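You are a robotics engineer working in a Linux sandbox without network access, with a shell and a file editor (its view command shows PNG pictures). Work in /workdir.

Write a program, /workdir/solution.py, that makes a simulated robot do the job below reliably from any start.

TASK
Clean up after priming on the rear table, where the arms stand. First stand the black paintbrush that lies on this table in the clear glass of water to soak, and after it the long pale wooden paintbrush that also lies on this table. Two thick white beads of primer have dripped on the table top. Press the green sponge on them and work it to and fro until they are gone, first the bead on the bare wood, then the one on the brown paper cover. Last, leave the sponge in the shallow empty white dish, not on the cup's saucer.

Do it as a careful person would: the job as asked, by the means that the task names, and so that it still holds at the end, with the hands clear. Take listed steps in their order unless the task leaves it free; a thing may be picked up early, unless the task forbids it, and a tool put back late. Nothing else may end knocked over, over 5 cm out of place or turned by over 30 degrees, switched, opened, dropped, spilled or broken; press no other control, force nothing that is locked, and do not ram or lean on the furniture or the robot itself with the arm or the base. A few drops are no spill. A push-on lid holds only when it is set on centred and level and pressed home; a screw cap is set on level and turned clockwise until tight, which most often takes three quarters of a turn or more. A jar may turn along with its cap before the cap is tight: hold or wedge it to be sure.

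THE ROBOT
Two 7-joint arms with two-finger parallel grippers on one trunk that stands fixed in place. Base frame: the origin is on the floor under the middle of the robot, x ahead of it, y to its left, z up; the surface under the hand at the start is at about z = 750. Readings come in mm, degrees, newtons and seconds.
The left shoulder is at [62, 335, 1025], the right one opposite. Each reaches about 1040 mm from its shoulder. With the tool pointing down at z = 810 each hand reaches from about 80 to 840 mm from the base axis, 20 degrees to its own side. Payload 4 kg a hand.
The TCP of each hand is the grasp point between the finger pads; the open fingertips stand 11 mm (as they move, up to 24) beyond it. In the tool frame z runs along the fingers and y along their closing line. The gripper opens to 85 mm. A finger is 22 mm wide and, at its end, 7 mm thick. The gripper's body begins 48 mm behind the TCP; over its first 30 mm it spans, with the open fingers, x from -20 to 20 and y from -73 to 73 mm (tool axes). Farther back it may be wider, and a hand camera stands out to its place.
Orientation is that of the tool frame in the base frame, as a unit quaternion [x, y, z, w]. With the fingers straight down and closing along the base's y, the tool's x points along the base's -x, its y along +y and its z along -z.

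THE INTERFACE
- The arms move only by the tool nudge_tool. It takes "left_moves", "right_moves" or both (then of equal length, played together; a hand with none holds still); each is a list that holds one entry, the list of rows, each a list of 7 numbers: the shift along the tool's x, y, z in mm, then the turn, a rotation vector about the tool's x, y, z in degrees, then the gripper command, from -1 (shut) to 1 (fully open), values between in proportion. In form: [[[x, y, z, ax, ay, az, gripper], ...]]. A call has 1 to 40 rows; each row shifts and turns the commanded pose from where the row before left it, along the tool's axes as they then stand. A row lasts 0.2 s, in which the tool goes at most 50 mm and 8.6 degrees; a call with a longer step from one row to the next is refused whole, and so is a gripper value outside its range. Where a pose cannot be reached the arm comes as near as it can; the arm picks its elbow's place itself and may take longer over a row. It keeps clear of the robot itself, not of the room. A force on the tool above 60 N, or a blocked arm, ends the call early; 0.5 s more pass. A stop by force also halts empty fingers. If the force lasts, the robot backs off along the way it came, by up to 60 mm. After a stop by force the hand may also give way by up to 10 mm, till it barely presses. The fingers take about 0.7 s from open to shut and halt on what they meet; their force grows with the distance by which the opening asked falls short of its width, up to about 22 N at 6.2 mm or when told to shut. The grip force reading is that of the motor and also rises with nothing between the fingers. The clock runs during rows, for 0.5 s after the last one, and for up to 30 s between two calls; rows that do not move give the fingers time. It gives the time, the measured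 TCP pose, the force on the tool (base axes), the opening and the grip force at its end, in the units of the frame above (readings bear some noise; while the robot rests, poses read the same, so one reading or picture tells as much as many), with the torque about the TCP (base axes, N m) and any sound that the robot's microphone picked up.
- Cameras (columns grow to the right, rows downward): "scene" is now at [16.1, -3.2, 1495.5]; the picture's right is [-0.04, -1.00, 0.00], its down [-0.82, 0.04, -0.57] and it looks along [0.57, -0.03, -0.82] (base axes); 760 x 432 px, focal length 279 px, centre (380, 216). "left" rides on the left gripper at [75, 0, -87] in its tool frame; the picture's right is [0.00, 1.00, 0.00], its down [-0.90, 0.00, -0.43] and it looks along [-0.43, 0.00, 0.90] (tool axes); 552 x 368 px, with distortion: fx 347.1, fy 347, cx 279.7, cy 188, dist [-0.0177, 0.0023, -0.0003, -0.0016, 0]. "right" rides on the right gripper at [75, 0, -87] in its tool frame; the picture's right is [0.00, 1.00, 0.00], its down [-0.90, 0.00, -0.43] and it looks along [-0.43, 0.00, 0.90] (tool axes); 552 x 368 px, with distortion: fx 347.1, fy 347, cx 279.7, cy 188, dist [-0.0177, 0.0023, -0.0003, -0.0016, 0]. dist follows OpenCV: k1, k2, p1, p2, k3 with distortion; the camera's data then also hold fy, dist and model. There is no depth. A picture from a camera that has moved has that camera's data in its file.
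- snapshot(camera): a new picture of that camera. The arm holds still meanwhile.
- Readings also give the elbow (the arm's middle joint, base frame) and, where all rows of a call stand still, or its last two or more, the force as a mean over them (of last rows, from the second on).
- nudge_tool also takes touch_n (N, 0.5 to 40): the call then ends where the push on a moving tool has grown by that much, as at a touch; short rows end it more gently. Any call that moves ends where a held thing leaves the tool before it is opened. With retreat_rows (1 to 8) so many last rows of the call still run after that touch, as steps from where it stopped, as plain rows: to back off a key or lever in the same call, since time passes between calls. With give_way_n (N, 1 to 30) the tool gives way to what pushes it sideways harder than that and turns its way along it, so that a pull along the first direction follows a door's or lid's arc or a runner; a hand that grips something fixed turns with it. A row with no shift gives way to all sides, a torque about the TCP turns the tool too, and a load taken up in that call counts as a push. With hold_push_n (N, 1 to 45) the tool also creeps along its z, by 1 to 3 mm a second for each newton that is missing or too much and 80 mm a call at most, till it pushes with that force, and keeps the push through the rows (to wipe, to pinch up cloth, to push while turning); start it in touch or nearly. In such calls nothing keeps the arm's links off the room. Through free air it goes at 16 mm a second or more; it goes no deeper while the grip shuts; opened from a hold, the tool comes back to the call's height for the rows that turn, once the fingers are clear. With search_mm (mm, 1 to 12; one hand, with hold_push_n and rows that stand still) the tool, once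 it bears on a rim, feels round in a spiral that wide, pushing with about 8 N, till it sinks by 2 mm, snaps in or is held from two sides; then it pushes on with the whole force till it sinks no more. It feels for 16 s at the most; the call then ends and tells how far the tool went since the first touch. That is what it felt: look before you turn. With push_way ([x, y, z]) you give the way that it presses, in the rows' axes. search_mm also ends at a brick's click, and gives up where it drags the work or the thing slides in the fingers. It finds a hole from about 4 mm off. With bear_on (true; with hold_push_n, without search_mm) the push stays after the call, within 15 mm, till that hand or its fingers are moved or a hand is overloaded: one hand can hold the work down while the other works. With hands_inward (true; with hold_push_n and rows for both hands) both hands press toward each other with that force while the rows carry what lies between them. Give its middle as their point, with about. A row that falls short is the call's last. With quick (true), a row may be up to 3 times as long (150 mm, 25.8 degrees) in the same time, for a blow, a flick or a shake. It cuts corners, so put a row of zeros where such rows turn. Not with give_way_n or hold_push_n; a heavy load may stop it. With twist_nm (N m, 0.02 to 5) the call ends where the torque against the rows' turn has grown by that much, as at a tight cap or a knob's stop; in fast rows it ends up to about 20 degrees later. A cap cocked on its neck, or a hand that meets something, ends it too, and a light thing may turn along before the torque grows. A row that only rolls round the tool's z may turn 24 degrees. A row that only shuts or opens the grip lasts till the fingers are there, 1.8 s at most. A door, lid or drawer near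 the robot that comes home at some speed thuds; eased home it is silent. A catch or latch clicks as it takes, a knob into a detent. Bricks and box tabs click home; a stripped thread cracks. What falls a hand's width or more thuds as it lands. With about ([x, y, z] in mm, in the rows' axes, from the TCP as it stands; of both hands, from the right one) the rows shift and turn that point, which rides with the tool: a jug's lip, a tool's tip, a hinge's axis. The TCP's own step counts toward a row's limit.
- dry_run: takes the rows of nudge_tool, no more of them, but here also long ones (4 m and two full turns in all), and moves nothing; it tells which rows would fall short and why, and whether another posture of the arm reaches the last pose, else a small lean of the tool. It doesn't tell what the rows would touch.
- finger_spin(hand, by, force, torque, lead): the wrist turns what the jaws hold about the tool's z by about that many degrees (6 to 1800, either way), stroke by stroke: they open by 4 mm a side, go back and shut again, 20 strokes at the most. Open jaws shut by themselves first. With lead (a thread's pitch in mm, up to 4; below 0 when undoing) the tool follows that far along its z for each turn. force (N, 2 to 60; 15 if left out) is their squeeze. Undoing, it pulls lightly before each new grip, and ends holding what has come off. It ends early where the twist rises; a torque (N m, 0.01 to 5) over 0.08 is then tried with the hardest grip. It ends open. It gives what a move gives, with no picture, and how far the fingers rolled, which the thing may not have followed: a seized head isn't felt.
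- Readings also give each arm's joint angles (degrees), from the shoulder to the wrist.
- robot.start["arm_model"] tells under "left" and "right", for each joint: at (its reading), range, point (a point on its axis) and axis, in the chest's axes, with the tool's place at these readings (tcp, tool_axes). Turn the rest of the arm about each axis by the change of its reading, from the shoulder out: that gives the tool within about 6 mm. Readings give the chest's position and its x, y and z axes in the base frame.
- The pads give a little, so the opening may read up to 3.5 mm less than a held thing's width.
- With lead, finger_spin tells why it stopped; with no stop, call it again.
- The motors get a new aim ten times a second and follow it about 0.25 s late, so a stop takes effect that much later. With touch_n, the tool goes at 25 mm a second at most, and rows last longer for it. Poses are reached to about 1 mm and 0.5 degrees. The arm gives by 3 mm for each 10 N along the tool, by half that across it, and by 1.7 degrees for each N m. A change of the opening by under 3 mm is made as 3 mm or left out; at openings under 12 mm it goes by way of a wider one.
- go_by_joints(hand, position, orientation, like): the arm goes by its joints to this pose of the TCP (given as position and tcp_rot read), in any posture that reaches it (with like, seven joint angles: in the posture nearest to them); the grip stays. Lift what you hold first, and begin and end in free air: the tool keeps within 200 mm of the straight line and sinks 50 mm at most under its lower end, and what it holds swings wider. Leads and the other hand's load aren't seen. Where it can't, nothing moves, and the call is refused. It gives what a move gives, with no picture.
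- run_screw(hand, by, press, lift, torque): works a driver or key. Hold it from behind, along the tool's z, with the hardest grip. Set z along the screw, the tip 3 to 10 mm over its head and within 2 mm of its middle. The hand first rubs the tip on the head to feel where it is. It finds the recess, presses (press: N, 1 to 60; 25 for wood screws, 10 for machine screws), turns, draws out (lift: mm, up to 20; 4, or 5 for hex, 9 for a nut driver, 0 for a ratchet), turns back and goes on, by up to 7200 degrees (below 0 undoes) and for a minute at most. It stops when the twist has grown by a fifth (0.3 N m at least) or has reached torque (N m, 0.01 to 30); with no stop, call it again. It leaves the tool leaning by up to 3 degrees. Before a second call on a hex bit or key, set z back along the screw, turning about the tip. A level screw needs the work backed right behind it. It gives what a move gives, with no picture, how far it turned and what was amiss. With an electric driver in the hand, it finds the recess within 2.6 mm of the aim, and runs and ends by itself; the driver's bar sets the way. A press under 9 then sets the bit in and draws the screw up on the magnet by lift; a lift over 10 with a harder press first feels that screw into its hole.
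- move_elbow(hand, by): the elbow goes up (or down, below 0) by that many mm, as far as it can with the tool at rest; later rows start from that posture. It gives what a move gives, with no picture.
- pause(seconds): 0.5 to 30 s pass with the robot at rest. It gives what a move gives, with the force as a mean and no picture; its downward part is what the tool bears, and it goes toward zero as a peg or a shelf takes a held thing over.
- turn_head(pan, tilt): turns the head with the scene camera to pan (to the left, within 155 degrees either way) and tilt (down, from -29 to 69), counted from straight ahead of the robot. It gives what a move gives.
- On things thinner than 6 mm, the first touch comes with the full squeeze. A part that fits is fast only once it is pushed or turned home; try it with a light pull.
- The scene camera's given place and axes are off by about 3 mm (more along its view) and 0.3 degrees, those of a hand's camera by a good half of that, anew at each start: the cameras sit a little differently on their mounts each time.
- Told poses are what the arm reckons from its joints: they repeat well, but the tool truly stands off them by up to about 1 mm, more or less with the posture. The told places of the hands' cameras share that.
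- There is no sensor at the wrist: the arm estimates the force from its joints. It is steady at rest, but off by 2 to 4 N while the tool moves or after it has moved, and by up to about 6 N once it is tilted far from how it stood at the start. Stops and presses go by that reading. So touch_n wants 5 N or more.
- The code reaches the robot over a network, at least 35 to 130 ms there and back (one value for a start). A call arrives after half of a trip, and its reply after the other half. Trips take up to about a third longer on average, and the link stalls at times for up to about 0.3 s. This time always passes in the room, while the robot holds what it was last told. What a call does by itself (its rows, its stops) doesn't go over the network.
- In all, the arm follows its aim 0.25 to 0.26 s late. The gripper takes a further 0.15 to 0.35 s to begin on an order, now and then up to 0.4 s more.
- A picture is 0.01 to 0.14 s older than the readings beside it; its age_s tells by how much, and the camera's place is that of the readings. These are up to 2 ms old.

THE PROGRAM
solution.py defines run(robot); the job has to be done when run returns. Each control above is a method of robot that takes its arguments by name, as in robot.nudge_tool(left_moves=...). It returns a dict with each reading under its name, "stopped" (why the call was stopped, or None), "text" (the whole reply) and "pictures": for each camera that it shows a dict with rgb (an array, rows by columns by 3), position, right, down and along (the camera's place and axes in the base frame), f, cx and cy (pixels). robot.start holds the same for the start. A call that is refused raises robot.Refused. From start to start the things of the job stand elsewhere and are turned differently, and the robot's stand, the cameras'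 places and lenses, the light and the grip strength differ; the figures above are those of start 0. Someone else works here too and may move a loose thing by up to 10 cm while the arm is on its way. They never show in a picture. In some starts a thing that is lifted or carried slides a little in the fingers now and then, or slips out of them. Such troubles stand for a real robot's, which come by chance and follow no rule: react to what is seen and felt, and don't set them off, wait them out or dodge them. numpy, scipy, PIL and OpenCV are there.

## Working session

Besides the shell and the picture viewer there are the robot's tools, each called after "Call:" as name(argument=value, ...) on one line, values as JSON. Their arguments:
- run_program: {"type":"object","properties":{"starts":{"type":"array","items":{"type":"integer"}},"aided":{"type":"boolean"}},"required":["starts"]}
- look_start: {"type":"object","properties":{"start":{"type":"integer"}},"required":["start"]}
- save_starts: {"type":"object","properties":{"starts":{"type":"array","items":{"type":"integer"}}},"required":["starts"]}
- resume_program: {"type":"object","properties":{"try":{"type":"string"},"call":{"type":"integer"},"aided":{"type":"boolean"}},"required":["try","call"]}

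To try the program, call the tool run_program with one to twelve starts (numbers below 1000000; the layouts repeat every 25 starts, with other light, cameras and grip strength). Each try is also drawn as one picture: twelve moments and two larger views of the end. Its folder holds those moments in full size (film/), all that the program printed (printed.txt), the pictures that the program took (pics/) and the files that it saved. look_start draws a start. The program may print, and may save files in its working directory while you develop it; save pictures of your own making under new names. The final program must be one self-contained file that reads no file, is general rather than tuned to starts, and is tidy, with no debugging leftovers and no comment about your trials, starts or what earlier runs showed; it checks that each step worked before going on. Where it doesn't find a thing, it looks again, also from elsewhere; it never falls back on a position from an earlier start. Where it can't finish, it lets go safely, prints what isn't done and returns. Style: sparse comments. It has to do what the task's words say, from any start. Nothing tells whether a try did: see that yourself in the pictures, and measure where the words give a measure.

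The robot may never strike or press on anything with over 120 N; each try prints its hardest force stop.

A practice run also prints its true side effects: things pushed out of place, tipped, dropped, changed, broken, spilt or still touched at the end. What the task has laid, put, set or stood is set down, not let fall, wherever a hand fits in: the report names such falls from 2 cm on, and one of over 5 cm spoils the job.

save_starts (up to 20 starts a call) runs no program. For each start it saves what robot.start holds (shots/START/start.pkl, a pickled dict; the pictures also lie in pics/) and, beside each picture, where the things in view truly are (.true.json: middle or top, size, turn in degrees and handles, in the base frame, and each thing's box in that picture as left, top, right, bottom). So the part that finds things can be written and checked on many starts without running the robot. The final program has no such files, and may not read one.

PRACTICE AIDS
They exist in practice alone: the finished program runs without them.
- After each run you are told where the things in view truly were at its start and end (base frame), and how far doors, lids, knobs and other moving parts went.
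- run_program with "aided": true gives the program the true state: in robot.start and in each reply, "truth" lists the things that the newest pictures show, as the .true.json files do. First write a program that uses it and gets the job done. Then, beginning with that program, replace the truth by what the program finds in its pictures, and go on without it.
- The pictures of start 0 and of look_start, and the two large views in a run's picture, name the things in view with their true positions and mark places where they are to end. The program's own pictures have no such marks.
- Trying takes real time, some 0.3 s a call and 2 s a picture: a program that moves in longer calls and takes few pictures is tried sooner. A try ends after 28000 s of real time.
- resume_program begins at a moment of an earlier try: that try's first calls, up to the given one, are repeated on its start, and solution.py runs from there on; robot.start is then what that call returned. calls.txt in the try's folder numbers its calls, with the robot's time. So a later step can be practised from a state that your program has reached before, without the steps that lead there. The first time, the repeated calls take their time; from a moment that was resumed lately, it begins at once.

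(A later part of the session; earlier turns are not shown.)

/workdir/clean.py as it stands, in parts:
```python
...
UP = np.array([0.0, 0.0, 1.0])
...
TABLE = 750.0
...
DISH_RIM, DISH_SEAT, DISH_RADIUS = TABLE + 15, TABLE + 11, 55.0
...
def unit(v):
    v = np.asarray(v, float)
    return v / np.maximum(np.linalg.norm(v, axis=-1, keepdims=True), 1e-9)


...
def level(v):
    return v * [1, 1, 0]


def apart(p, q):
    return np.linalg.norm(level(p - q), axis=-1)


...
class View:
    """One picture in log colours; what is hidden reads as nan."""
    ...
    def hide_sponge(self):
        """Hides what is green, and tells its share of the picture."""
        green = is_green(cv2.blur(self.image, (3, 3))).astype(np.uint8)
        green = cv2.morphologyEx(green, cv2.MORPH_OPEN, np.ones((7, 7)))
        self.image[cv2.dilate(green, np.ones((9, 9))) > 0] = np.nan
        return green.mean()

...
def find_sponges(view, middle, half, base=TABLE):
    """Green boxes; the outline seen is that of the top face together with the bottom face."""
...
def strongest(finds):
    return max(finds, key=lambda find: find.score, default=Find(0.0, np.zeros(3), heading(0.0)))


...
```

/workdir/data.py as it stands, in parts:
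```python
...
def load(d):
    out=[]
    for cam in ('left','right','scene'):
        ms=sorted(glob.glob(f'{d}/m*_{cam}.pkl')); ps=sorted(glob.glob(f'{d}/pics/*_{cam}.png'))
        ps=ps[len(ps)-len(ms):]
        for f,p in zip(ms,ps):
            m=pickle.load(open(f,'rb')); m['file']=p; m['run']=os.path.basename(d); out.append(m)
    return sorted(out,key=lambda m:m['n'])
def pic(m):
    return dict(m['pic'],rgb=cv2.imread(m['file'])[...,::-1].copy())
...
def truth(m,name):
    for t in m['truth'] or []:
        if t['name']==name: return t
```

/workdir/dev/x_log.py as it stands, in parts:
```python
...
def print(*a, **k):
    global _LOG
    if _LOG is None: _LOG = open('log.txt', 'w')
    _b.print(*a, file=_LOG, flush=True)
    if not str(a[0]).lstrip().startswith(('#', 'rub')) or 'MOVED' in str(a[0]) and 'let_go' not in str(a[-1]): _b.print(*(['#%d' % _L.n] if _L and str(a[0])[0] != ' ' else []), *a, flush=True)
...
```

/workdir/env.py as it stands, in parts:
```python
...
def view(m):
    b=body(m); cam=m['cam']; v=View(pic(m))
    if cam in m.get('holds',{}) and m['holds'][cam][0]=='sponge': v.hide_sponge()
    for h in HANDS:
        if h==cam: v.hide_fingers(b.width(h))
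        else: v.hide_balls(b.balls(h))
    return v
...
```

```bash
cd /workdir && sed -n 1,290p dev/f_job.py
```

```text
# ---------------------------------------------------------------- the job

# What a hand holds, and the tool's pose as it took it, from the spot of the table under the thing's middle.
Hold = namedtuple("Hold", "name offset R")
Bead = namedtuple("Bead", "find zone")
STEEP, SLANTED = (0, 12, 25, 38), (25, 38, 50, 62)
WORKSPACE = np.array([600.0, -100.0, TABLE]), 680
BETWEEN_ARMS = np.array([520.0, -60.0, TABLE])


def hands_for(point):
    return HANDS if point[1] > -60 else HANDS[::-1]


def in_tool(brush, found, p, R):
    return Fit(found.score, R.T @ (found.at - found.axis * brush.length / 2 - p), R.T @ found.axis)


class Job:
    def __init__(self, robot):
        self.robot, self.body = robot, Body(robot)
        self.views, self.known, self.holds = [], {}, {}
        self.handled, self.beads = [], []

    # ---- looking

    def look(self, camera):
        view = View(self.robot.snapshot(camera=camera)["pictures"][camera])
        if camera in self.holds and self.holds[camera].name == SPONGE.name and view.hide_sponge() < 0.06:
            self.drop_hold(camera)
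            raise Slip("the sponge is not in the fingers")
        for hand in HANDS:
            if hand == camera:
                view.hide_fingers(self.body.width(hand))
            else:
                view.hide_balls(self.body.balls(hand))
        return view

    def survey(self, thorough=False):
        """Looks over the table with the head; thoroughly, also with the hands."""
        body = self.body
        free = [hand for hand in HANDS if hand not in self.holds]
        for hand in free:
            body.park(hand)
        body.now = self.robot.turn_head(pan=-8, tilt=56)
        self.views = [self.look("scene")]
        roll = strongest(find_rolls(self.views[0], *WORKSPACE))
        if roll.score > 0.8:
            body.posts["roll"] = (roll.at, ROLL_RADIUS + 3, ROLL_TOP + 3)
        for hand in free if thorough else ():
            for x, y in ((380, 60), (380, 400), (700, 380), (700, 60)):
                if body.aim(hand, np.array([[x, y * SIDE[hand], TABLE]]), 480, STEEP):
                    self.views.append(self.look(hand))
            body.park(hand)

    def guesses(self, thing):
        finds = [find for view in self.views for find in thing.find(view, *WORKSPACE)]
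        kept = []
        for find in sorted(finds, key=lambda find: -find.score):
            if find.score > 0.4 * thing.sure and all(apart(find.at, other.at) > 40 for other in kept):
                kept.append(find)
        return kept

    def view_at(self, thing, find, avoid=()):
        tops = [rod[-1, :3] for rod in self.body.rods.values() if thing is GLASS]
        return self.view_of(np.vstack([extremes(thing, find)] + tops), thing.distance, avoid)

    def view_of(self, points, distance, avoid=()):
        """A picture of the points from a hand: from the one with the sponge if there is one."""
        for hand in sorted(hands_for(points[0]), key=lambda hand: hand not in self.holds):
            if OTHER[hand] not in self.holds:
                self.body.park(OTHER[hand])
            if self.body.aim(hand, points, distance, STEEP, avoid):
                return self.look(hand)
        raise Trouble("no hand can get a look at it")

    def confirm(self, thing, guess, eyes, other):
        """Looks at a guessed place from near by; gives the find and its picture, or None."""
        for _ in range(3):
            view = self.view_at(thing, guess, eyes)
            found = strongest(find for find in thing.find(view, guess.at, 200) if other(find))
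            if found.score < 0.6 * thing.sure:
                eyes.append(view.eye)
                return None
            if np.isfinite(view.sample(extremes(thing, found))).all() and apart(found.at, guess.at) < 50:
                if found.score >= thing.sure:
                    return found, view
            if apart(found.at, guess.at) < 15:
                eyes.append(view.eye)
            guess = found
        return (found, view) if found.score >= thing.sure else None

    def locate(self, thing, besides=()):
        """Finds a thing, looking again and from elsewhere where it has to; gives the find and its picture."""
        def other(find):
            return all(apart(find.at, spot) > 90 for spot in besides)

        eyes = []
        for effort in range(0 if thing.name in self.known and not besides else 1, 5):
            if effort > 1 or not self.views:
                self.survey(thorough=effort > 2)
            guesses = self.guesses(thing) if effort else [self.known[thing.name]]
            for guess in list(filter(other, guesses))[:min(effort, 3) or 1]:
                result = self.confirm(thing, guess, eyes, other)
                if result:
                    self.note(thing, result[0])
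                    return result
        raise Trouble(f"the {thing.name} was not found")

    def note(self, thing, found):
        if thing is GLASS:
            for rod in self.body.rods.values():
                rod[:, :3] += level(found.at - self.known[GLASS.name].at)
            self.body.posts[GLASS.name] = (found.at, GLASS_RADIUS + 2, GLASS_RIM)
        self.known[thing.name] = found

    # ---- taking and setting down

    def take_hold(self, hand, name, spot, balls):
        p, R = self.body.pose(hand)
        self.holds[hand] = Hold(name, p - spot, R)
        self.body.load[hand] = np.column_stack([(balls[:, :3] - p) @ R, balls[:, 3]])
        self.known.pop(name, None)

    def drop_hold(self, hand):
        self.holds.pop(hand, None)
        self.body.load[hand] = self.body.claimed[hand] = NO_BALLS

    def let_go(self, hand, distance=LIFT, opening=32):
        sponge = hand in self.holds and self.holds[hand].name == SPONGE.name
        self.drop_hold(hand)
        self.body.fingers(hand, max(76 if sponge else opening, self.body.width(hand)))
        self.body.back_off(hand, distance)

    def poses_at(self, hand, spots, turns):
        """Tool poses that hold the load over spots of the table as it lay, turned about the vertical."""
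        return spots + apply(turned(UP, turns), self.holds[hand].offset), turned(UP, turns) @ self.holds[hand].R

    def price_of(self, hand, P, R):
        """For the load's sweep over the table through the points P (goal, point, 3), and for the arm's reach."""
        load = self.body.load[hand]
        centres = P[:, :, None] + (load[:, :3] @ flip(R))[:, None]
        rims = centres[..., None, :] + load[:, 3, None, None] * heading(np.arange(0, 360, 90))
        stretch = self.body.arms[hand].stretch(P, R[:, None]).max(1)
        price = 8 * clutter(self.views[0], rims).mean((1, 2, 3)) + np.clip(stretch - 660, 0, None) / 25
        return np.where((self.body.gap(centres, load[:, 3]).min(1) < 3) | (stretch > 731), np.inf, price)

    def lay_down(self, hand):
        """Sets the load on bare table where both arms reach it."""
        x, y, turns = grid(range(-160, 161, 40), range(-160, 161, 40), range(0, 360, 30))
        p, R = self.poses_at(hand, BETWEEN_ARMS + np.column_stack([x, y, 0 * x]), turns)
        price = 2 * self.price_of(hand, p[:, None], R) + np.hypot(x, y) / 120
        if self.body.travel(hand, down_to(p, LIFT * UP), R, price) is None:
            raise Trouble(f"no place was found to lay the {self.holds[hand].name} down")
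        self.body.feel(hand, at_height(self.body.pose(hand)[0], p[0, 2] + 1), 6, 3)
        self.let_go(hand)

    def recover(self):
        """Gets both hands empty and out of the way."""
        body = self.body
        body.now = self.robot.pause(seconds=1)
        for hand in sorted(HANDS, key=lambda hand: (hand in self.holds, -body.pose(hand)[0][2])):
            if hand in self.holds and self.still_holds(hand):
                p, R = body.pose(hand)
                bottom = p[2] + body.load[hand][:, :3] @ R[2] - body.load[hand][:, 3]
                if bottom.mean() < TABLE + 15:
                    self.let_go(hand)
                else:
                    body.follow(hand, (p + max(GLASS_RIM + 15 - bottom.min(), 5) * UP)[None], R[None], 0.4)
                    self.lay_down(hand)
            elif body.pose(hand)[0][2] < 1000 or hand in self.holds:
                self.let_go(hand, 80)
            body.park(hand)
        self.views = []

    def still_holds(self, hand):
        if self.holds[hand].name != SPONGE.name:
            return 5 < self.body.width(hand) < 20
        return View(self.robot.snapshot(camera=hand)["pictures"][hand]).hide_sponge() >= 0.06

    # ---- the brushes

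    def soak(self, brush):
        if brush in self.handled and brush in self.standing():
            return
        for _ in range(4):
            if GLASS.name not in self.known:
                self.locate(GLASS)
            found = self.locate(LYING[brush.name])[0]
            self.body.rods.pop(brush.name, None)
            for hand in hands_for(found.at):
                self.body.park(OTHER[hand])
                held = self.pick(hand, brush, found, FIRM_ROLL, for_glass=True)
                if held:
                    self.stand(hand, brush, held)
                    if brush not in self.standing():
                        raise Trouble(f"the {brush.name} is not seen standing in the glass")
                    return
            self.bring_nearer(brush, found)
        raise Trouble(f"no grasp takes the {brush.name} to the glass")

    def pick(self, hand, brush, found, most_roll, for_glass=False):
        """Pinches a lying brush; gives how it lies in the tool frame, or None if this hand has no such grasp."""
        body = self.body
        p, R, price = brush_grasps(brush, found, most_roll)
        stops = down_to(p, -LIFT * R[..., 2])
        price[body.arms[hand].stretch(stops, R[:, None]).max(1) > 731] = np.inf
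        if not np.isfinite(price).any():
            return None
        routes = body.routes(hand, stops, R, price, cheapest(price, 24), 32)
        if for_glass:
            onward = np.full(len(routes.cost), np.inf)
            for i in cheapest(routes.cost, 10):
                k = routes.goal[i]
                onward[i] = stand_routes(body, hand, brush, self.known[GLASS.name].at, self.beads,
                                         (routes.Q[i, WAY_STEPS - 1], stops[k, 0], R[k]),
                                         in_tool(brush, found, p[k], R[k]), 25).cost.min()
            routes = routes._replace(cost=routes.cost + onward)
        i = body.best(hand, routes)
        if i is None:
            return None
        body.opening[hand] = 32
        body.go(hand, routes.P[i, :WAY_STEPS], routes.R[i, :WAY_STEPS])
        seen = fit_lying(self.look(hand), brush, found.at, found.axis, (2, 6, 3), unseen=0.6)
        if seen.score < 0.55:
            raise Trouble(f"the {brush.name} is no longer where it lay")
        turn = frame(seen.axis, UP) @ frame(found.axis, UP).T
        p, R = seen.at + turn @ (p[routes.goal[i]] - found.at), turn @ R[routes.goal[i]]
        body.move(hand, [p - 40 * R[:, 2], p - 8 * R[:, 2]], R, 0.6)
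        body.fingers(hand, 19)
        body.feel(hand, p + 4 * R[:, 2])
        body.fingers(hand, 0)
        if body.width(hand) > 15:
            body.fingers(hand, 0)
        if not 6 < body.width(hand) < 17:
            raise Trouble(f"the fingers missed the {brush.name}: they read {body.width(hand)} mm")
        tip = seen.at - seen.axis * brush.length / 2
        if for_glass:
            self.check_pinch(OTHER[hand], brush, seen)
        self.take_hold(hand, brush.name, at_height(seen.at, TABLE), brush_balls(brush, tip, seen.axis))
        if brush not in self.handled:
            self.handled.append(brush)
        return in_tool(brush, seen, *body.pose(hand))

    def check_pinch(self, watcher, brush, found):
        """Has the other hand see that a pinched brush still reaches as far each way as it did."""
        if self.body.aim(watcher, found.at + np.outer([-0.6, -0.3, 0.6], found.axis) * brush.length, 400, SLANTED):
            view = self.look(watcher)
            self.body.park(watcher)
            kept, moved = (fit_lying(view, brush, found.at, found.axis, (span, 4, 2)) for span in (6, 105))
            if moved.score > kept.score + 0.05:
                raise Trouble(f"the {brush.name} is not pinched at the place that was aimed at")

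    def bring_nearer(self, brush, found):
        """Lays a brush where both arms reach it, or slides it inward if it lies too far for a firm grasp."""
        body, hand = self.body, hands_for(found.at)[0]
        body.park(OTHER[hand])
        if self.pick(hand, brush, found, FIRM_ROLL):
            body.back_off(hand, LIFT)
            self.lay_down(hand)
        elif self.pick(hand, brush, found, 25):
            self.slide_inward(hand)
        else:
            raise Trouble(f"the {brush.name} is out of reach")
        self.survey()

    def slide_inward(self, hand):
        body = self.body
        p, R = body.pose(hand)
        inward = unit(level(body.arms[hand].shoulder - p))
        turn, length = grid(range(-75, 76, 15), (25, 45, 65, 90))
        shift = length[:, None] * apply(turned(UP, turn), inward)
        slides = p + 2 * UP + np.linspace(0, 1, 6)[:, None] * shift[:, None]
        P = np.concatenate([slides, down_to(slides[:, -1], -LIFT * R[:, 2])[:, ::-1]], 1)
        R = np.tile(R, P.shape[:2] + (1, 1))
        price = self.price_of(hand, slides[:, 2:], R[:, 0]) - shift @ inward / 25
        price += body.rate(hand, body.state(hand), P, R, 0, 32, NO_BALLS)[0]
        if np.isfinite(price).any():
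            with suppress(Slip):
                body.move(hand, slides[np.argmin(price)], None, 0.2)
        self.let_go(hand)

    def stand(self, hand, brush, held):
        """Carries the brush to the glass and lowers it in, while the other hand watches."""
        body, watcher = self.body, OTHER[hand]
        body.back_off(hand, LIFT)
        for attempt in range(6):
            glass = self.known[GLASS.name]
```

```bash
cd /workdir && sed -n 290,540p dev/f_job.py; cat dev/x_log.py; cat env.py; cat greens.py
```

```text
            glass = self.known[GLASS.name]
            routes = stand_routes(body, hand, brush, glass.at, self.beads, body.state(hand), held, 100)
            i = body.best(hand, routes)
            now = None
            if i is not None:
                P, R = routes.P[i], routes.R[i]
                body.go(hand, P[:OVER + 1], R[:OVER + 1], 0.7)
                body.claimed[hand] = np.vstack([body.balls(hand, routes.Q[i, k]) for k in (INSIDE, -1)])
                now = self.watch(hand, brush, held)
            if now is None:
                body.whim += 1
                body.park(watcher)
                continue
            if max(np.linalg.norm(now.tip - held.tip), 130 * np.linalg.norm(now.axis - held.axis)) > 9:
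                held, body.load[hand] = now, brush_balls(brush, now.tip, now.axis)
                continue
            if apart(glass.at, self.known[GLASS.name].at) > 7:
                continue
            goal = P[INSIDE] + level(self.known[GLASS.name].at - glass.at) / 2
            left = body.feel(hand, goal, 5, 4)
            if left > 12:
                body.move(hand, goal + (left + 6) * unit(P[OVER] - goal), None, 0.3)
                left = body.feel(hand, goal, 6, 3)
            if left < 30 and self.sees_glass(self.look(watcher)) and apart(glass.at, self.known[GLASS.name].at) < 20:
                p, R = body.pose(hand)
                body.rods[brush.name] = brush_balls(brush, p + R @ held.tip, R @ held.axis)
                self.let_go(hand, 65, 45)
                for one in (watcher, hand):
                    body.park(one)
                return
            body.move(hand, P[OVER], None, 0.4)
            body.whim += 1
        del self.known[GLASS.name]
        raise Trouble(f"the {brush.name} found no way into the glass")

    def sees_glass(self, view):
        """Notes the glass where the picture shows it clearly; a faint rim counts only at the known place."""
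        known = self.known[GLASS.name].at
        finds = find_glasses(view, known, 150)
        if strongest(finds).score >= 0.4:
            self.note(GLASS, strongest(finds))
            return True
        return any(find.score > 0.1 and apart(find.at, known) < 9 for find in finds)

    def watch(self, hand, brush, held):
        """Finds the glass anew under a held brush; gives how the brush now lies in the tool frame, or None."""
        body, watcher, eyes = self.body, OTHER[hand], []
        for _ in range(3):
            p, R = body.pose(hand)
            tip, axis, glass = p + R @ held.tip, R @ held.axis, self.known[GLASS.name]
            points = np.vstack([extremes(GLASS, glass)[1:], tip + np.outer([0, 0.3, 0.95, 1.05], axis) * brush.length])
            if not body.aim(watcher, points, 400, SLANTED, eyes, facing=R[:, 1]):
                break
            view = self.look(watcher)
            if not self.still_holds(hand):
                raise Slip(f"the {brush.name} slipped out of the fingers")
            eyes.append(view.eye)
            if self.sees_glass(view):
                for rod in body.rods.values():
                    view.hide_balls(rod, 2)
                fit = fit_held(view, brush, tip, axis, p + 18 * R[:, 2], R[:, 1])
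                if fit.score >= 0.4:
                    return Fit(fit.score, R.T @ (fit.tip - p), R.T @ fit.axis)
        return None

    def standing(self):
        """The brushes that are seen standing in the glass, from two sides."""
        glass, view = self.locate(GLASS)
        views, brushes = [view, self.view_at(GLASS, glass, [view.eye])], []
        for brush in self.handled:
            fit = fit_standing(views, brush, glass.at)
            if fit.score > 0.3:
                brushes.append(brush)
                self.body.rods[brush.name] = brush_balls(brush, fit.tip, fit.axis)
                for view in views:
                    view.hide_balls(self.body.rods[brush.name], 1.5)
        return brushes

    # ---- the sponge

    def find_both_beads(self):
        """Notes each bead with the zone round it where white marks are primer, the one on the wood first."""
        beads = []
        for _ in range(2):
            self.known.pop(BEAD.name, None)
            found, view = self.locate(BEAD, [bead.find.at for bead in beads])
            points, marks, seen = white_marks(view, found.at)
            labels = cv2.connectedComponents(marks.astype(np.uint8))[1]
            own = labels == np.bincount(labels[marks & (apart(points, found.at) < 20)], minlength=1).argmax()
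            foreign = ring_round((marks | ~seen | off_plain(view, points)) & ~ring_round(own, -1, 10), -1, 8)
            beads.append(Bead(found, ring_round(own, -1, 4) | (apart(points, found.at) < 66) & ~foreign))
        first, second = (bead.find.at for bead in beads)
        yellow = np.nan_to_num(yellowness(self.views[0], first) - yellowness(self.views[0], second))
        self.beads = beads if yellow + (second[1] - first[1]) / 8000 > 0 else beads[::-1]

    def sponge_hand(self):
        """The hand that holds the sponge; if need be it is first taken, for choice by the hand on the dish's side."""
        if self.holds:
            return next(iter(self.holds))
        self.survey()
        dish = self.known.get(DISH.name) or strongest(self.guesses(DISH))
        body, found = self.body, self.locate(SPONGE)[0]
        if dish.score and apart(found.at, dish.at) < DISH_RADIUS + 20:
            found = found._replace(at=at_height(found.at, DISH_SEAT))
        p, R, price = sponge_grasps(found)
        for hand in hands_for(dish.at if dish.score else found.at):
            body.park(OTHER[hand])
            k = body.travel(hand, down_to(p, LIFT * UP), R, price, 85)
            if k is not None:
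                break
        else:
            raise Trouble("the sponge is out of reach")
        seen = strongest(find_sponges(self.look(hand), found.at, 160, base=found.at[2]))
        if apart(seen.at, found.at) > 9 or abs(seen.axis @ found.axis) < 0.97:
            raise Trouble("the sponge is no longer where it lay")
        body.move(hand, p[k] + 30 * UP, R[k], 0.6)
        if body.feel(hand, p[k], 8, 3) > 4:
            raise Trouble("a finger met something on its way down round the sponge")
        toward = found.axis * np.sign(found.axis @ R[k][:, 0])
        top, past = is_green(self.look(hand).sample(found.at + np.outer((30, 60), toward) + np.outer((31, 15), UP)))
        if past or not top:
            raise Trouble("the sponge's middle is not between the fingers")
        body.fingers(hand, SPONGE_GRIP)
        self.take_hold(hand, SPONGE.name, found.at, sponge_balls(found))
        body.move(hand, p[k] + LIFT * UP, R[k], 0.5)
        self.look(hand)
        return hand

    def wipe(self, which):
        bead = self.beads[which]
        hand, spot = self.sponge_hand(), bead.find.at
        for attempt in range(6):
            self.rub(hand, spot, bead.find.at, WIPE_HEIGHT - min(attempt, 2))
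            area, spot = self.primer_left(bead)
            # After three rubs, a speck that stays is taken for a mark of the table.
            if area < (1 if attempt < 2 else 20):
                return
        raise Trouble("primer is left after wiping")

    def primer_left(self, bead):
        """The area of the zone that is still white, and the middle of its largest patch."""
        unseen, white, wanted = bead.zone.copy(), np.zeros_like(bead.zone), extremes(BEAD, bead.find)
        for _ in range(4):
            points, marks, seen = white_marks(self.view_of(wanted, 370), bead.find.at)
            white |= marks & unseen
            unseen &= ~seen
            if unseen.sum() < 0.04 * bead.zone.sum():
                labels = cv2.connectedComponents(white.astype(np.uint8))[1]
                largest = labels == np.bincount(labels[white], minlength=1).argmax()
                return white.sum() * apart(points[0, 0], points[0, 1]) ** 2, points[largest].mean(0)
            wanted = points[unseen][::unseen.sum() // 12]
        raise Trouble("the wiped place cannot be seen")

    def rub(self, hand, spot, middle, height):
        """Presses the sponge on the spot until the fingertips are at that height, and works it to and fro; where
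        things are in the way, it keeps nearer to the bead's middle."""
        body = self.body
        turns, size, inward = grid(range(0, 360, 15), (1, 0.6), (0, 18) if apart(spot, middle) > 18 else (0,))
        p, R = self.poses_at(hand, spot + inward[:, None] * unit(middle - spot) + (height - GRIP_HEIGHT) * UP, turns)
        ways = np.stack([unit(level(R[..., 0])), R[..., 1]], 1) * size[:, None, None]
        corners = p[:, None] + grid((-24, 24), (-17, 17)).T @ ways
        price = self.price_of(hand, corners, R) + 8 * (1 - size) + inward / 40
        price += 0.3 * np.linalg.norm(rotvec(body.pose(hand)[1].T @ R), axis=1)
        k = body.travel(hand, np.concatenate([down_to(p, (LIFT + 6) * UP), corners], 1), R, price)
        if k is None:
            raise Trouble("the sponge cannot be brought to the bead")
        body.move(hand, p[k] + 25 * UP, R[k], 0.6)
        if body.feel(hand, p[k], 16, 3) > 12:
            raise Trouble("something is under the sponge")
        body.move(hand, p[k] + STROKES @ ways[k], R[k], 0.25)
        body.move(hand, p[k] + (LIFT + 6) * UP, R[k], 0.5)

    def put_away(self):
        body = self.body
        for _ in range(3):
            hand = self.sponge_hand()
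            dish = self.locate(DISH)[0]
            p, R = self.poses_at(hand, at_height(dish.at, DISH_SEAT), np.arange(0, 360, 15.0))
            price = np.clip(body.arms[hand].stretch(p, R) - 660, 0, None) / 25
            price += 0.3 * np.linalg.norm(rotvec(body.pose(hand)[1].T @ R), axis=1)
            k = body.travel(hand, down_to(p, LIFT * UP), R, price)
            if k is None:
                raise Trouble("the sponge cannot be brought to the dish")
            seen = strongest(find_dishes(self.look(hand), dish.at, 20))
            if seen.score < 0.2 or apart(seen.at, dish.at) > 8:
                continue
            body.move(hand, p[k] + 20 * UP, R[k], 0.6)
            body.feel(hand, p[k], 6, 2)
            self.let_go(hand)
            view = self.view_of(extremes(DISH, dish), 300)
            sponge = strongest(find_sponges(view, dish.at, 160, base=DISH_SEAT))
            view.hide_sponge()
            dish = strongest(find_dishes(view, dish.at, 120))
            if min(sponge.score, dish.score) > 0.25 and apart(sponge.at, dish.at) < 16:
                return
            self.known[SPONGE.name] = sponge
        raise Trouble("the sponge is not seen in the middle of the dish")

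    def finish(self):
        standing = self.standing()
        for brush in (BLACK, PALE):
            if brush not in standing:
                self.soak(brush)
        for hand in HANDS:
            self.body.park(hand)


def attempt(job, step):
    """Tries a step a few times, from empty hands after each failure; tells whether it worked."""
    for failures in range(6):
        job.body.whim = min(failures, 3)
        try:
            if not job.views:
                job.survey()
            step()
            return True
        except Trouble as trouble:
            print("Trouble:", trouble)
        for _ in range(3):
            try:
                job.recover()
                break
            except Trouble as trouble:
                job.body.whim += 1
                print("Trouble while letting go:", trouble)
    return False


def run(robot):
    job = Job(robot)
    steps = [("find the two beads", job.find_both_beads),
             ("stand the black brush in the glass", partial(job.soak, BLACK)),
             ("stand the pale brush in the glass", partial(job.soak, PALE)),
             ("wipe the bead off the wood", partial(job.wipe, 0)),
             ("wipe the bead off the paper", partial(job.wipe, 1)),
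             ("leave the sponge in the dish", job.put_away),
             ("check the brushes and clear the hands", job.finish)]
    for done, (name, step) in enumerate(steps):
        if not attempt(job, step):
            print("Not done:", "; ".join(name for name, _ in steps[done:]))
            return
        print("Done:", name)


# ======== development only
import pickle as _pk, inspect as _in
import builtins as _b
_LOG = None
def print(*a, **k):
    global _LOG
    if _LOG is None: _LOG = open('log.txt', 'w')
    _b.print(*a, file=_LOG, flush=True)
    if not str(a[0]).lstrip().startswith(('#', 'rub')) or 'MOVED' in str(a[0]) and 'let_go' not in str(a[-1]): _b.print(*(['#%d' % _L.n] if _L and str(a[0])[0] != ' ' else []), *a, flush=True)
np.set_printoptions(precision=1, suppress=True, linewidth=220)
class Logged:
    def __init__(self, robot):
        self._r = robot; self.Refused = robot.Refused; self.n = 0; self.job = None
        self.start = dict(robot.start); self.state = robot.start; self.truth = {}
        self._keep(robot.start, 'start')
    def _keep(self, r, tag):
        for t in r.get('truth', []):
            old = self.truth.get(t['name'])
            if old and t['name'] not in ('glass pebble', 'code card') and tag[:3] != 'rub' and 'centre' in t and np.linalg.norm(np.subtract(t['centre'], old['centre'])) > 6 and max(t['centre'][2], old['centre'][2]) - t.get('size', [0,0,31])[2] / 2 < 757:
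                print(f'  #{self.n} MOVED', t['name'], old['centre'], '->', t['centre'], old.get('yaw'), t.get('yaw'), tag)
            self.truth[t['name']] = t
        if 'left_position' in r: self.state = r
        for cam, pic in r.get('pictures', {}).items():
            st = {k: v for k, v in self.state.items() if k not in ('pictures', 'truth')}
            st['arm_model'] = self.start.get('arm_model')
            d = dict(pic); d.pop('rgb')
            j = self.job
            extra = {} if j is None else dict(holds={h: tuple(v) for h, v in j.holds.items()}, load=dict(j.body.load), rods={k: v.copy() for k, v in j.body.rods.items()}, known={k: tuple(v) for k, v in j.known.items()})
            _pk.dump({'cam': cam, 'pic': d, 'state': st, 'truth': r.get('truth'), 'tag': tag, 'n': self.n, **extra}, open(f'm{self.n:03d}_{cam}.pkl', 'wb'))
    def __getattr__(self, name):
        def call(**kw):
            self.n += 1
            f = _in.currentframe().f_back; names = []
            while f:
                if f.f_code.co_name in vars(Job) and f.f_code.co_name not in ('look', 'view_of', 'view_at', 'locate'):
                    th = f.f_locals.get('thing') or f.f_locals.get('brush')
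                    names.append(f.f_code.co_name + (':' + th.name.split()[0] if th else ''))
                f = f.f_back
            tag = ' '.join(names[:2])
            r = getattr(self._r, name)(**kw)
            self._keep(r, tag)
            if name == 'dry_run':
                if 'short' in r['text']: print(f'  #{self.n} dry [{tag}]:', r['text'][:130].replace('\n', ' '))
            elif r.get('stopped') and 'as much as was asked' not in r['stopped']: print(f'  #{self.n} stopped [{tag}]:', r['stopped'][:160])
            if tag.startswith('rub') and name == 'nudge_tool' and len(kw['right_moves'][0] if 'right_moves' in kw else []) > 25: print('   rub z', r['right_position'][2] - self.job.holds['right'].offset[2] - 750 + GRIP_HEIGHT, r['right_ft_force'])
            if name == 'go_by_joints': print(f'  #{self.n} go_by_joints')
            if 'sound' in r['text'] or 'heard' in r['text']: print(f'  #{self.n}', [l for l in r['text'].split('\n') if 'sound' in l or 'heard' in l])
            return r
        return call
_NAMES = {'black brush': 'flat paintbrush', 'pale brush': 'bristle paintbrush', 'glass': 'brush water glass', 'sponge': 'sponge', 'dish': 'drip dish'}
_L = None
def _show(x):
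    if isinstance(x, (Find, Fit)): return f'({x.score:.2f} {x[1]} {np.degrees(np.arctan2(-x.axis[1], -x.axis[0])):.0f}/{np.degrees(np.arcsin(x.axis[2])):.0f})'
    if isinstance(x, tuple) and len(x) == 2 and isinstance(x[1], View): return _show(x[0])
    return str(x)
def _true(name):
    t = _L.truth.get(_NAMES.get(name))
    return '' if not t else f"true {t['centre']} {t.get('yaw')} {t.get('foot_top_z', t.get('top_z'))}"
def _wrap(owner, name, text):
    f = owner[name] if isinstance(owner, dict) else getattr(owner, name)
    def g(*a, **k):
        r = f(*a, **k)
        s = text(r, *a, **k)
        if s: print(f"#{_L.n} t={_L.state['time']:.0f} {name}", s, flush=True)
        return r
    if isinstance(owner, dict): owner[name] = g
    else: setattr(owner, name, g)
def _mid(fit, brush): return fit.tip + fit.axis * brush.length / 2
_wrap(Job, 'confirm', lambda r, s, thing, guess, *a: f'{thing.name} guess {_show(guess)} -> {_show(r)} {_true(thing.name)}')
_wrap(Job, 'survey', lambda r, s, thorough=False: f"{thorough} roll {s.body.posts.get('roll', [None])[0]}")
_wrap(Job, 'pick', lambda r, s, hand, brush, found, roll, **k: f'{hand} {roll} {k} ' + ('none' if r is None else f'z {s.body.pose(hand)[1][:, 2] * 100} y {s.body.pose(hand)[1][2, 1] * 100:.0f} fit {r.score:.2f} tip {r.tip} w {s.body.width(hand)} {_true(brush.name)}'))
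_wrap(globals(), 'fit_held', lambda r, view, brush, tip, axis, pinch, hinge: f'{r.score:.2f} dtip {r.tip - tip} mid {_mid(r, brush)} {_show(r)} nominal {tip + axis * brush.length / 2} side {abs(unit(view.eye - pinch) @ hinge):.2f} w {[_L.job.body.width(h) for h in _L.job.holds]} {_true(brush.name)}')
_wrap(globals(), 'fit_standing', lambda r, views, brush, glass: f'{brush.name} mid {_mid(r, brush)} {_show(r)} {_true(brush.name)}')
_wrap(globals(), 'strongest', lambda r, finds: _in.stack()[2].function in ('watch', 'stand', 'sponge_hand', 'put_away') and f'[{_in.stack()[2].function}] {_show(r)} ' + ' '.join(_true(n) for n in (['glass'] if _in.stack()[2].function in ('watch', 'stand') else ['sponge', 'dish'])))
_wrap(Body, 'feel', lambda r, s, hand, *a: f"[{_in.stack()[2].function}] left {r:.1f} F {s.now[hand + '_ft_force']} {'touch' if s.now['stopped'] else ''}")
def _marks(r, view, middle):
    j = _L.job
    for b, zone in j.beads:
        if apart(b.at, middle) < 1:
            im = np.clip(np.nan_to_num(np.exp(view.sample(r[0])) - 8), 0, 255).astype(np.uint8)[..., ::-1].copy()
            m = im.copy(); m[r[1]] = (255, 0, 0); m[r[1] & zone] = (0, 0, 255); m[ring_round(zone, 0, 1)] = (0, 255, 0)
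            cv2.imwrite(f'marks{_L.n:03d}.png', np.hstack([im[::-1, ::-1], m[::-1, ::-1]]))
            t = _L.truth.get('sponge'); h = next(iter(j.holds), None); s = ''
            if t and h: p, R = j.body.pose(h); s = f"sponge in tool {(np.array(t['centre']) - p) @ R} w {j.body.width(h)} g {j.body.now[h + '_grip_force']}"
            return f'left {(r[1] & zone).sum()} seen {r[2][zone].mean():.2f} {s}'
_wrap(globals(), 'white_marks', _marks)
_wrap(globals(), 'fit_lying', lambda r, view, brush, middle, axis, spans, **k: _in.stack()[3].function == 'check_pinch' and f'pinch{spans[0]} {_show(r)} along {(r.at - middle) @ axis:.0f} dist {np.linalg.norm(view.eye - middle):.0f}')
_wrap(Body, 'aim', lambda r, s, hand, *a, **k: '' if r else f'{hand} NO POSE')
_wrap(globals(), 'yellowness', lambda r, view, middle: f'{middle} {r:.3f}')
_init = Job.__init__
def _new_init(self, robot): _init(self, robot); robot.job = self
Job.__init__ = _new_init
_run = run
def run(robot):
    global _L
    _L = Logged(robot)
    _run(_L)
    print('time', _L.state['time'], 'calls', _L.n)
import sys,os; sys.path.insert(0,'/workdir')
from data import *; from mont import mont
exec(''.join(open('/workdir/dev/'+f).read() for f in ('a_head.py','b_kin.py','c_view.py','c_find.py','d_body.py','e_plan.py','f_job.py')))
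np.set_printoptions(precision=2,suppress=True,linewidth=200)
class Rb: pass
def body(m):
    rb=Rb(); rb.start=m['state']; return Body(rb)
def view(m):
    b=body(m); cam=m['cam']; v=View(pic(m))
    if cam in m.get('holds',{}) and m['holds'][cam][0]=='sponge': v.hide_sponge()
    for h in HANDS:
        if h==cam: v.hide_fingers(b.width(h))
        else: v.hide_balls(b.balls(h))
    return v
def show(col): return np.ascontiguousarray(np.clip(np.nan_to_num(np.exp(col)-8),0,255).astype(np.uint8)[::-1,::-1,::-1])
def gray(a,lo,hi): return cv2.cvtColor(np.ascontiguousarray(np.clip((np.nan_to_num(a,nan=lo)-lo)/(hi-lo)*255,0,255).astype(np.uint8)[::-1,::-1]),cv2.COLOR_GRAY2BGR)
def true_brush(m,name):
    t=truth(m,name)
    if t is None: return None
    tl=np.radians(t['tilt']) if t['centre'][2]>762 else 0
    a=-heading(t['yaw']*1.0)*np.cos(tl)+UP*np.sin(tl)
    return np.array(t['centre'])-a*t['size'][0]/2,a
from env import *
import glob,pickle,warnings; warnings.simplefilter('ignore')
P=[];N=[]
rng=np.random.default_rng(0)
for d in sorted(glob.glob('runs/00[89]*')+glob.glob('runs/01*')):
    for m in load(d):
        t=truth(m,'sponge')
        if t is None or m['holds'] if 'holds' in m else True: continue
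        if not (m['tag'].startswith(('sponge_hand','confirm:sponge','put_away')) ): continue
        v=View(pic(m)); c=np.array(t['centre'],float)
        vv=view(m); f=strongest(find_sponges(vv,c,60,base=TABLE if c[2]<770 else DISH_SEAT))
        if f.score<0.4: 
            continue
        a,b,z=grid((-1,1),(-1,1),(-1,1)); side=np.cross(UP,f.axis)
        def hull(l,w,h):
            k=np.zeros(v.image.shape[:2],np.uint8); cv2.fillConvexPoly(k,cv2.convexHull(v.project(c+np.outer(a*l,f.axis)+np.outer(b*w,side)+np.outer(z*h,UP)).astype(np.int32)),1); return k>0
        im=cv2.blur(v.image,(2,2)); ok=np.isfinite(vv.image[...,0])
        p=im[hull(37,24,12)&ok]; n=im[hull(130,130,20)&~hull(52,38,19)]
        if len(p)>50: P.append(p[rng.integers(len(p),size=500)]); N.append(n[rng.integers(len(n),size=2000)])
P=np.array(P);N=np.array(N); pickle.dump((P,N),open('greens.pkl','wb')); print(P.shape)
img=np.zeros((600,600,3),np.float32)
for X,ch in ((P,1),(N,2)):
    X=X.reshape(-1,3); H=np.histogram2d(X[:,1]-X[:,2],X[:,1]-X[:,0],bins=150,range=[[-0.4,1.1],[-0.7,0.8]])[0]
    img[...,ch]=cv2.resize(np.log1p(H)/np.log1p(H.max()),(600,600),interpolation=0)[::-1]*255
img=img.astype(np.uint8)
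for x in (0,0.1): cv2.line(img,(int((x+0.7)*400),0),(int((x+0.7)*400),599),(255,255,255),1)
cv2.line(img,(0,599-160),(599,599-160),(255,255,255),1)
cv2.imwrite('view/a.png',img)
```

```bash
cd /workdir && cat > t_green.py <<'E'
import pickle, numpy as np
P,N=pickle.load(open('greens.pkl','rb'))
print(P.shape,N.shape)
def f0(c): return c[...,1]-c[...,0]>0.1
def mk(a,t): return lambda c:(c[...,1]-c[...,0])+a*(c[...,1]-c[...,2])>t
def mk2(t,u): return lambda c:(c[...,1]-c[...,0]>t)&(c[...,1]-c[...,2]>u)
for name,f in [('now',f0)]+[(f'{a} {t}',mk(a,t)) for a,t in ((0.15,0.1),(0.1,0.08),(0.2,0.12),(0.1,0.1),(0.2,0.14))]+[(f'and {t} {u}',mk2(t,u)) for t,u in ((0.03,0.2),(0.02,0.2),(0.04,0.2),(0.05,0.2),(0.03,0.25),(0.05,0.15))]:
    fn=1-f(P).mean(1); fp=f(N).mean(1)
    print(f'{name:14s} fn mean {fn.mean():.4f} p95 {np.percentile(fn,95):.3f} max {fn.max():.3f}   fp mean {fp.mean():.4f} p95 {np.percentile(fp,95):.4f} max {fp.max():.3f}')
E
python t_green.py; cat data.py | head -40; ls shots
```

```text
(144, 500, 3) (144, 2000, 3)
now            fn mean 0.0027 p95 0.022 max 0.062   fp mean 0.0000 p95 0.0000 max 0.000
0.15 0.1       fn mean 0.0003 p95 0.002 max 0.016   fp mean 0.0000 p95 0.0000 max 0.000
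0.1 0.08       fn mean 0.0003 p95 0.002 max 0.018   fp mean 0.0000 p95 0.0000 max 0.001
0.2 0.12       fn mean 0.0002 p95 0.002 max 0.012   fp mean 0.0000 p95 0.0000 max 0.000
0.1 0.1        fn mean 0.0005 p95 0.004 max 0.024   fp mean 0.0000 p95 0.0000 max 0.000
0.2 0.14       fn mean 0.0005 p95 0.004 max 0.024   fp mean 0.0000 p95 0.0000 max 0.000
and 0.03 0.2   fn mean 0.0002 p95 0.000 max 0.014   fp mean 0.0000 p95 0.0000 max 0.000
and 0.02 0.2   fn mean 0.0001 p95 0.000 max 0.006   fp mean 0.0000 p95 0.0000 max 0.000
and 0.04 0.2   fn mean 0.0003 p95 0.002 max 0.020   fp mean 0.0000 p95 0.0000 max 0.000
and 0.05 0.2   fn mean 0.0004 p95 0.004 max 0.020   fp mean 0.0000 p95 0.0000 max 0.000
and 0.03 0.25  fn mean 0.0002 p95 0.000 max 0.014   fp mean 0.0000 p95 0.0000 max 0.000
and 0.05 0.15  fn mean 0.0004 p95 0.004 max 0.020   fp mean 0.0000 p95 0.0000 max 0.000
import glob,pickle,os,cv2
def load(d):
    out=[]
    for cam in ('left','right','scene'):
        ms=sorted(glob.glob(f'{d}/m*_{cam}.pkl')); ps=sorted(glob.glob(f'{d}/pics/*_{cam}.png'))
        ps=ps[len(ps)-len(ms):]
        for f,p in zip(ms,ps):
            m=pickle.load(open(f,'rb')); m['file']=p; m['run']=os.path.basename(d); out.append(m)
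    return sorted(out,key=lambda m:m['n'])
def pic(m):
    return dict(m['pic'],rgb=cv2.imread(m['file'])[...,::-1].copy())
import json
def shots():
    out=[]
    for d in sorted(glob.glob('/workdir/shots/*'),key=lambda d:int(d.split('/')[-1])):
        s=pickle.load(open(d+'/start.pkl','rb'))
        T=[t for c in ('scene','left','right') for t in json.load(open(f'{d}/pics/000_{c}.true.json'))['things']]
        for cam,p in s['pictures'].items():
            p=dict(p); p.pop('rgb')
            out.append(dict(cam=cam,pic=p,state={k:v for k,v in s.items() if k!='pictures'},truth=T,tag='start',n=0,file=f'{d}/pics/000_{cam}.png',run='shot'+d.split('/')[-1]))
    return out
def truth(m,name):
    for t in m['truth'] or []:
        if t['name']==name: return t
0
1
10
11
12
13
14
2
3
4
5
6
7
8
9
```

```bash
cd /workdir && cat > t_green2.py <<'E'
import env
from env import *
import glob,warnings; warnings.simplefilter('ignore')
from multiprocessing import Pool
V={'now':lambda c:c[...,1]-c[...,0]>0.1,'slant':lambda c:c[...,1]-c[...,0]+0.15*(c[...,1]-c[...,2])>0.1,'slant2':lambda c:c[...,1]-c[...,0]+0.15*(c[...,1]-c[...,2])>0.125,'and':lambda c:(c[...,1]-c[...,0]>0.04)&(c[...,1]-c[...,2]>0.2)}
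def one(d):
    out=[]
    for m in load(d):
        t=truth(m,'sponge'); held=m['cam'] in m.get('holds',{}) and m['holds'][m['cam']][0]=='sponge'
        row={}
        for k,f in V.items():
            env.is_green=f
            v=View(pic(m))
            if held: row[k]=v.hide_sponge(); kind='held'
            elif t is not None and not m.get('holds') and m['tag'].startswith(('sponge_hand','confirm:sponge','put_away','survey')):
                c=np.array(t['centre'],float); kind=m['tag'].split()[0]+(':scene' if m['cam']=='scene' else '')
                if m['cam']!='scene' and m['pic']['position'][2]<910: kind+=':low'
                f=strongest(find_sponges(view(m),c,160,base=TABLE if c[2]<770 else DISH_SEAT)); row[k]=(f.score,apart(f.at,c))
            else:
                g=cv2.morphologyEx(f(cv2.blur(v.image,(3,3))).astype(np.uint8),cv2.MORPH_OPEN,np.ones((7,7)))
                kind='none' if t is None else 'other'; row[k]=g.mean()
        out.append((kind,m['run'],m['n'],row))
    return out
if __name__=='__main__':
    R=sum(Pool(os.cpu_count()).map(one,sorted(glob.glob('runs/00[89]*')+glob.glob('runs/01*'))),[])
    pickle.dump(R,open('g2.pkl','wb'))
    for kind in sorted({r[0] for r in R}):
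        print(kind,sum(r[0]==kind for r in R))
        for k in V:
            a=np.array([r[3][k] for r in R if r[0]==kind])
            print('   ',k,np.round(np.percentile(a,[0,5,50,95,100],axis=0).T,4).tolist())
E
nproc; time python t_green2.py
```

```text
2
confirm:sponge 47
    now [[0.5339, 0.5445, 0.6145, 0.6984, 0.7363], [0.3015, 1.4226, 2.9179, 4.5204, 5.1011]]
    slant [[0.5121, 0.5249, 0.5893, 0.6607, 0.6879], [0.3837, 1.0851, 3.0266, 4.8679, 5.1001]]
    slant2 [[0.5175, 0.5327, 0.5976, 0.6691, 0.6969], [0.3639, 1.0818, 3.0312, 4.9157, 5.1927]]
    and [[0.5122, 0.5293, 0.5961, 0.6772, 0.6966], [0.3975, 0.7849, 2.9454, 4.9382, 5.1952]]
held 244
    now [0.0406, 0.1194, 0.1513, 0.1746, 0.2028]
    slant [0.0435, 0.1413, 0.1664, 0.1789, 0.2086]
    slant2 [0.0425, 0.1331, 0.1597, 0.1768, 0.2058]
    and [0.0426, 0.1408, 0.1656, 0.1785, 0.2072]
other 723
    now [0.0, 0.0, 0.0, 0.0297, 0.1192]
    slant [0.0, 0.0, 0.0, 0.0329, 0.1215]
    slant2 [0.0, 0.0, 0.0, 0.0307, 0.121]
    and [0.0, 0.0, 0.0, 0.032, 0.1213]
put_away 36
    now [[0.5306, 0.5457, 0.6101, 0.757, 0.8297], [0.254, 0.3744, 2.6436, 5.4363, 6.5616]]
    slant [[0.5113, 0.5202, 0.578, 0.6698, 0.7067], [0.2578, 0.5593, 2.9422, 5.7922, 7.2869]]
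    slant2 [[0.517, 0.5254, 0.5879, 0.6908, 0.7756], [0.3095, 0.6715, 2.8877, 5.7333, 6.8545]]
    and [[0.5142, 0.5277, 0.5825, 0.6831, 0.7403], [0.1419, 0.4765, 2.8682, 5.6683, 7.0662]]
sponge_hand 47
    now [[0.4121, 0.4309, 0.6543, 0.7748, 0.7774], [0.5364, 0.7872, 3.4175, 7.3687, 8.226]]
    slant [[0.4005, 0.4253, 0.6074, 0.6899, 0.7571], [0.3927, 1.0535, 3.2731, 7.7461, 8.1976]]
    slant2 [[0.4015, 0.4263, 0.6165, 0.72, 0.7624], [0.4873, 1.1669, 3.4173, 7.6881, 8.1254]]
    and [[0.4003, 0.4255, 0.6182, 0.7108, 0.7682], [0.4428, 0.9834, 3.2906, 7.5469, 8.15]]
sponge_hand:low 23
    now [[0.2403, 0.2426, 0.4842, 0.6841, 0.6927], [2.0767, 2.4356, 8.1802, 32.1095, 37.0466]]
    slant [[0.2241, 0.2818, 0.4594, 0.6918, 0.7315], [1.9518, 1.9718, 7.6683, 22.9737, 28.1074]]
    slant2 [[0.2426, 0.281, 0.4732, 0.7137, 0.741], [1.5576, 2.2054, 8.2481, 28.9206, 29.788]]
    and [[0.2215, 0.282, 0.4593, 0.6982, 0.7342], [1.3607, 1.9839, 7.6783, 22.9662, 27.9932]]
survey 48
    now [[0.0, 0.0, 0.1051, 0.8533, 0.9103], [0.4562, 0.9122, 30.7255, 641.8724, 690.704]]
    slant [[0.0, 0.0, 0.1095, 0.8151, 0.9227], [0.5935, 0.778, 26.1512, 641.8724, 690.704]]
    slant2 [[0.0, 0.0, 0.1084, 0.838, 0.9325], [0.6764, 0.9939, 23.8627, 641.8724, 690.704]]
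    and [[0.0, 0.0, 0.1078, 0.8512, 0.9243], [0.4943, 0.832, 24.198, 641.8724, 690.704]]
survey:scene 127
    now [[0.3238, 0.3766, 0.606, 0.8119, 0.9152], [1.1129, 1.4509, 5.1145, 9.4848, 12.7292]]
    slant [[0.4471, 0.5157, 0.7225, 0.9297, 0.9391], [0.3926, 0.76, 4.7716, 9.0245, 11.7477]]
    slant2 [[0.4067, 0.4681, 0.723, 0.8988, 0.9229], [0.5147, 0.7843, 4.9521, 9.0785, 11.1007]]
    and [[0.4048, 0.4662, 0.7011, 0.8593, 0.8997], [0.6813, 0.8822, 4.9907, 8.6549, 12.1323]]
real	1m14.452s
user	2m18.126s
sys	0m6.025s
```

```bash
cd /workdir && cat > t_green3.py <<'E'
import env
from env import *
import glob,warnings; warnings.simplefilter('ignore')
env.is_green=lambda c:c[...,1]-c[...,0]+0.15*(c[...,1]-c[...,2])>0.11
S=[]
for d in sorted(glob.glob('runs/009*')+glob.glob('runs/008*')):
    for m in load(d):
        t=truth(m,'sponge')
        if t is not None and not m.get('holds') and m['tag'].startswith(('sponge_hand','confirm:sponge','put_away')) and m['cam']!='scene' and m['pic']['position'][2]>910:
            S.append((m,view(m),np.array(t['centre'],float),t))
print(S[0][3])
for size in ([88,60,31],[90,62,31],[90,62,33],[92,64,31],[88,60,28],[88,60,34],[90,60,30]):
    env.SPONGE_SIZE=np.array(size,float)
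    out={}
    for m,v,c,t in S:
        f=strongest(find_sponges(v,c,160,base=TABLE if c[2]<770 else DISH_SEAT))
        tow=unit(level(v.eye-c))
        out.setdefault(m['tag'].split()[0],[]).append((f.score,(f.at-c)@tow,(f.at-c)@np.cross(UP,tow)))
    print(size,{k:(np.round(np.mean(a,0),2).tolist(),np.round(np.std(a,0),2).tolist()) for k,a in out.items()})
E
time python t_green3.py
```

```text
{'name': 'sponge', 'centre': [598.0, -169.0, 766.0], 'corners': [[544.0, -175.0, 753.0], [583.0, -220.0, 753.0], [652.0, -163.0, 767.0], [613.0, -117.0, 753.0]], 'top_z': 782.0}
[88, 60, 31] {'confirm:sponge': ([0.61, -1.99, 0.24], [0.03, 1.63, 1.97]), 'sponge_hand': ([0.62, -2.22, 0.26], [0.04, 1.82, 1.7]), 'put_away': ([0.6, -2.5, -0.17], [0.05, 2.28, 1.58])}
[90, 62, 31] {'confirm:sponge': ([0.75, -1.12, 0.25], [0.05, 1.62, 1.85]), 'sponge_hand': ([0.76, -1.14, 0.16], [0.06, 1.95, 1.63]), 'put_away': ([0.73, -1.28, -0.37], [0.08, 2.34, 1.54])}
[90, 62, 33] {'confirm:sponge': ([0.8, -0.41, 0.24], [0.05, 1.69, 1.73]), 'sponge_hand': ([0.85, 0.58, 0.15], [0.06, 1.96, 1.62]), 'put_away': ([0.78, -0.43, -0.26], [0.08, 2.28, 1.51])}
[92, 64, 31] {'confirm:sponge': ([0.9, -0.25, 0.25], [0.03, 1.71, 1.49]), 'sponge_hand': ([0.9, 0.04, 0.15], [0.04, 1.96, 1.55]), 'put_away': ([0.86, -0.09, -0.24], [0.04, 2.18, 1.4])}
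[88, 60, 28] {'confirm:sponge': ([0.56, -2.95, 0.39], [0.03, 1.73, 2.14]), 'sponge_hand': ([0.54, -4.82, 0.24], [0.03, 1.9, 1.95]), 'put_away': ([0.55, -3.83, -0.61], [0.05, 2.38, 1.9])}
[88, 60, 34] {'confirm:sponge': ([0.67, -0.91, 0.25], [0.04, 1.62, 1.72]), 'sponge_hand': ([0.73, 0.37, 0.04], [0.05, 1.86, 1.6]), 'put_away': ([0.65, -1.32, -0.37], [0.06, 2.27, 1.64])}
[90, 60, 30] {'confirm:sponge': ([0.65, -1.73, 0.39], [0.04, 1.78, 1.56]), 'sponge_hand': ([0.65, -2.14, -0.05], [0.04, 1.86, 1.85]), 'put_away': ([0.64, -1.99, -0.42], [0.06, 2.26, 1.62])}
real	0m10.749s
user	0m18.327s
sys	0m1.788s
```

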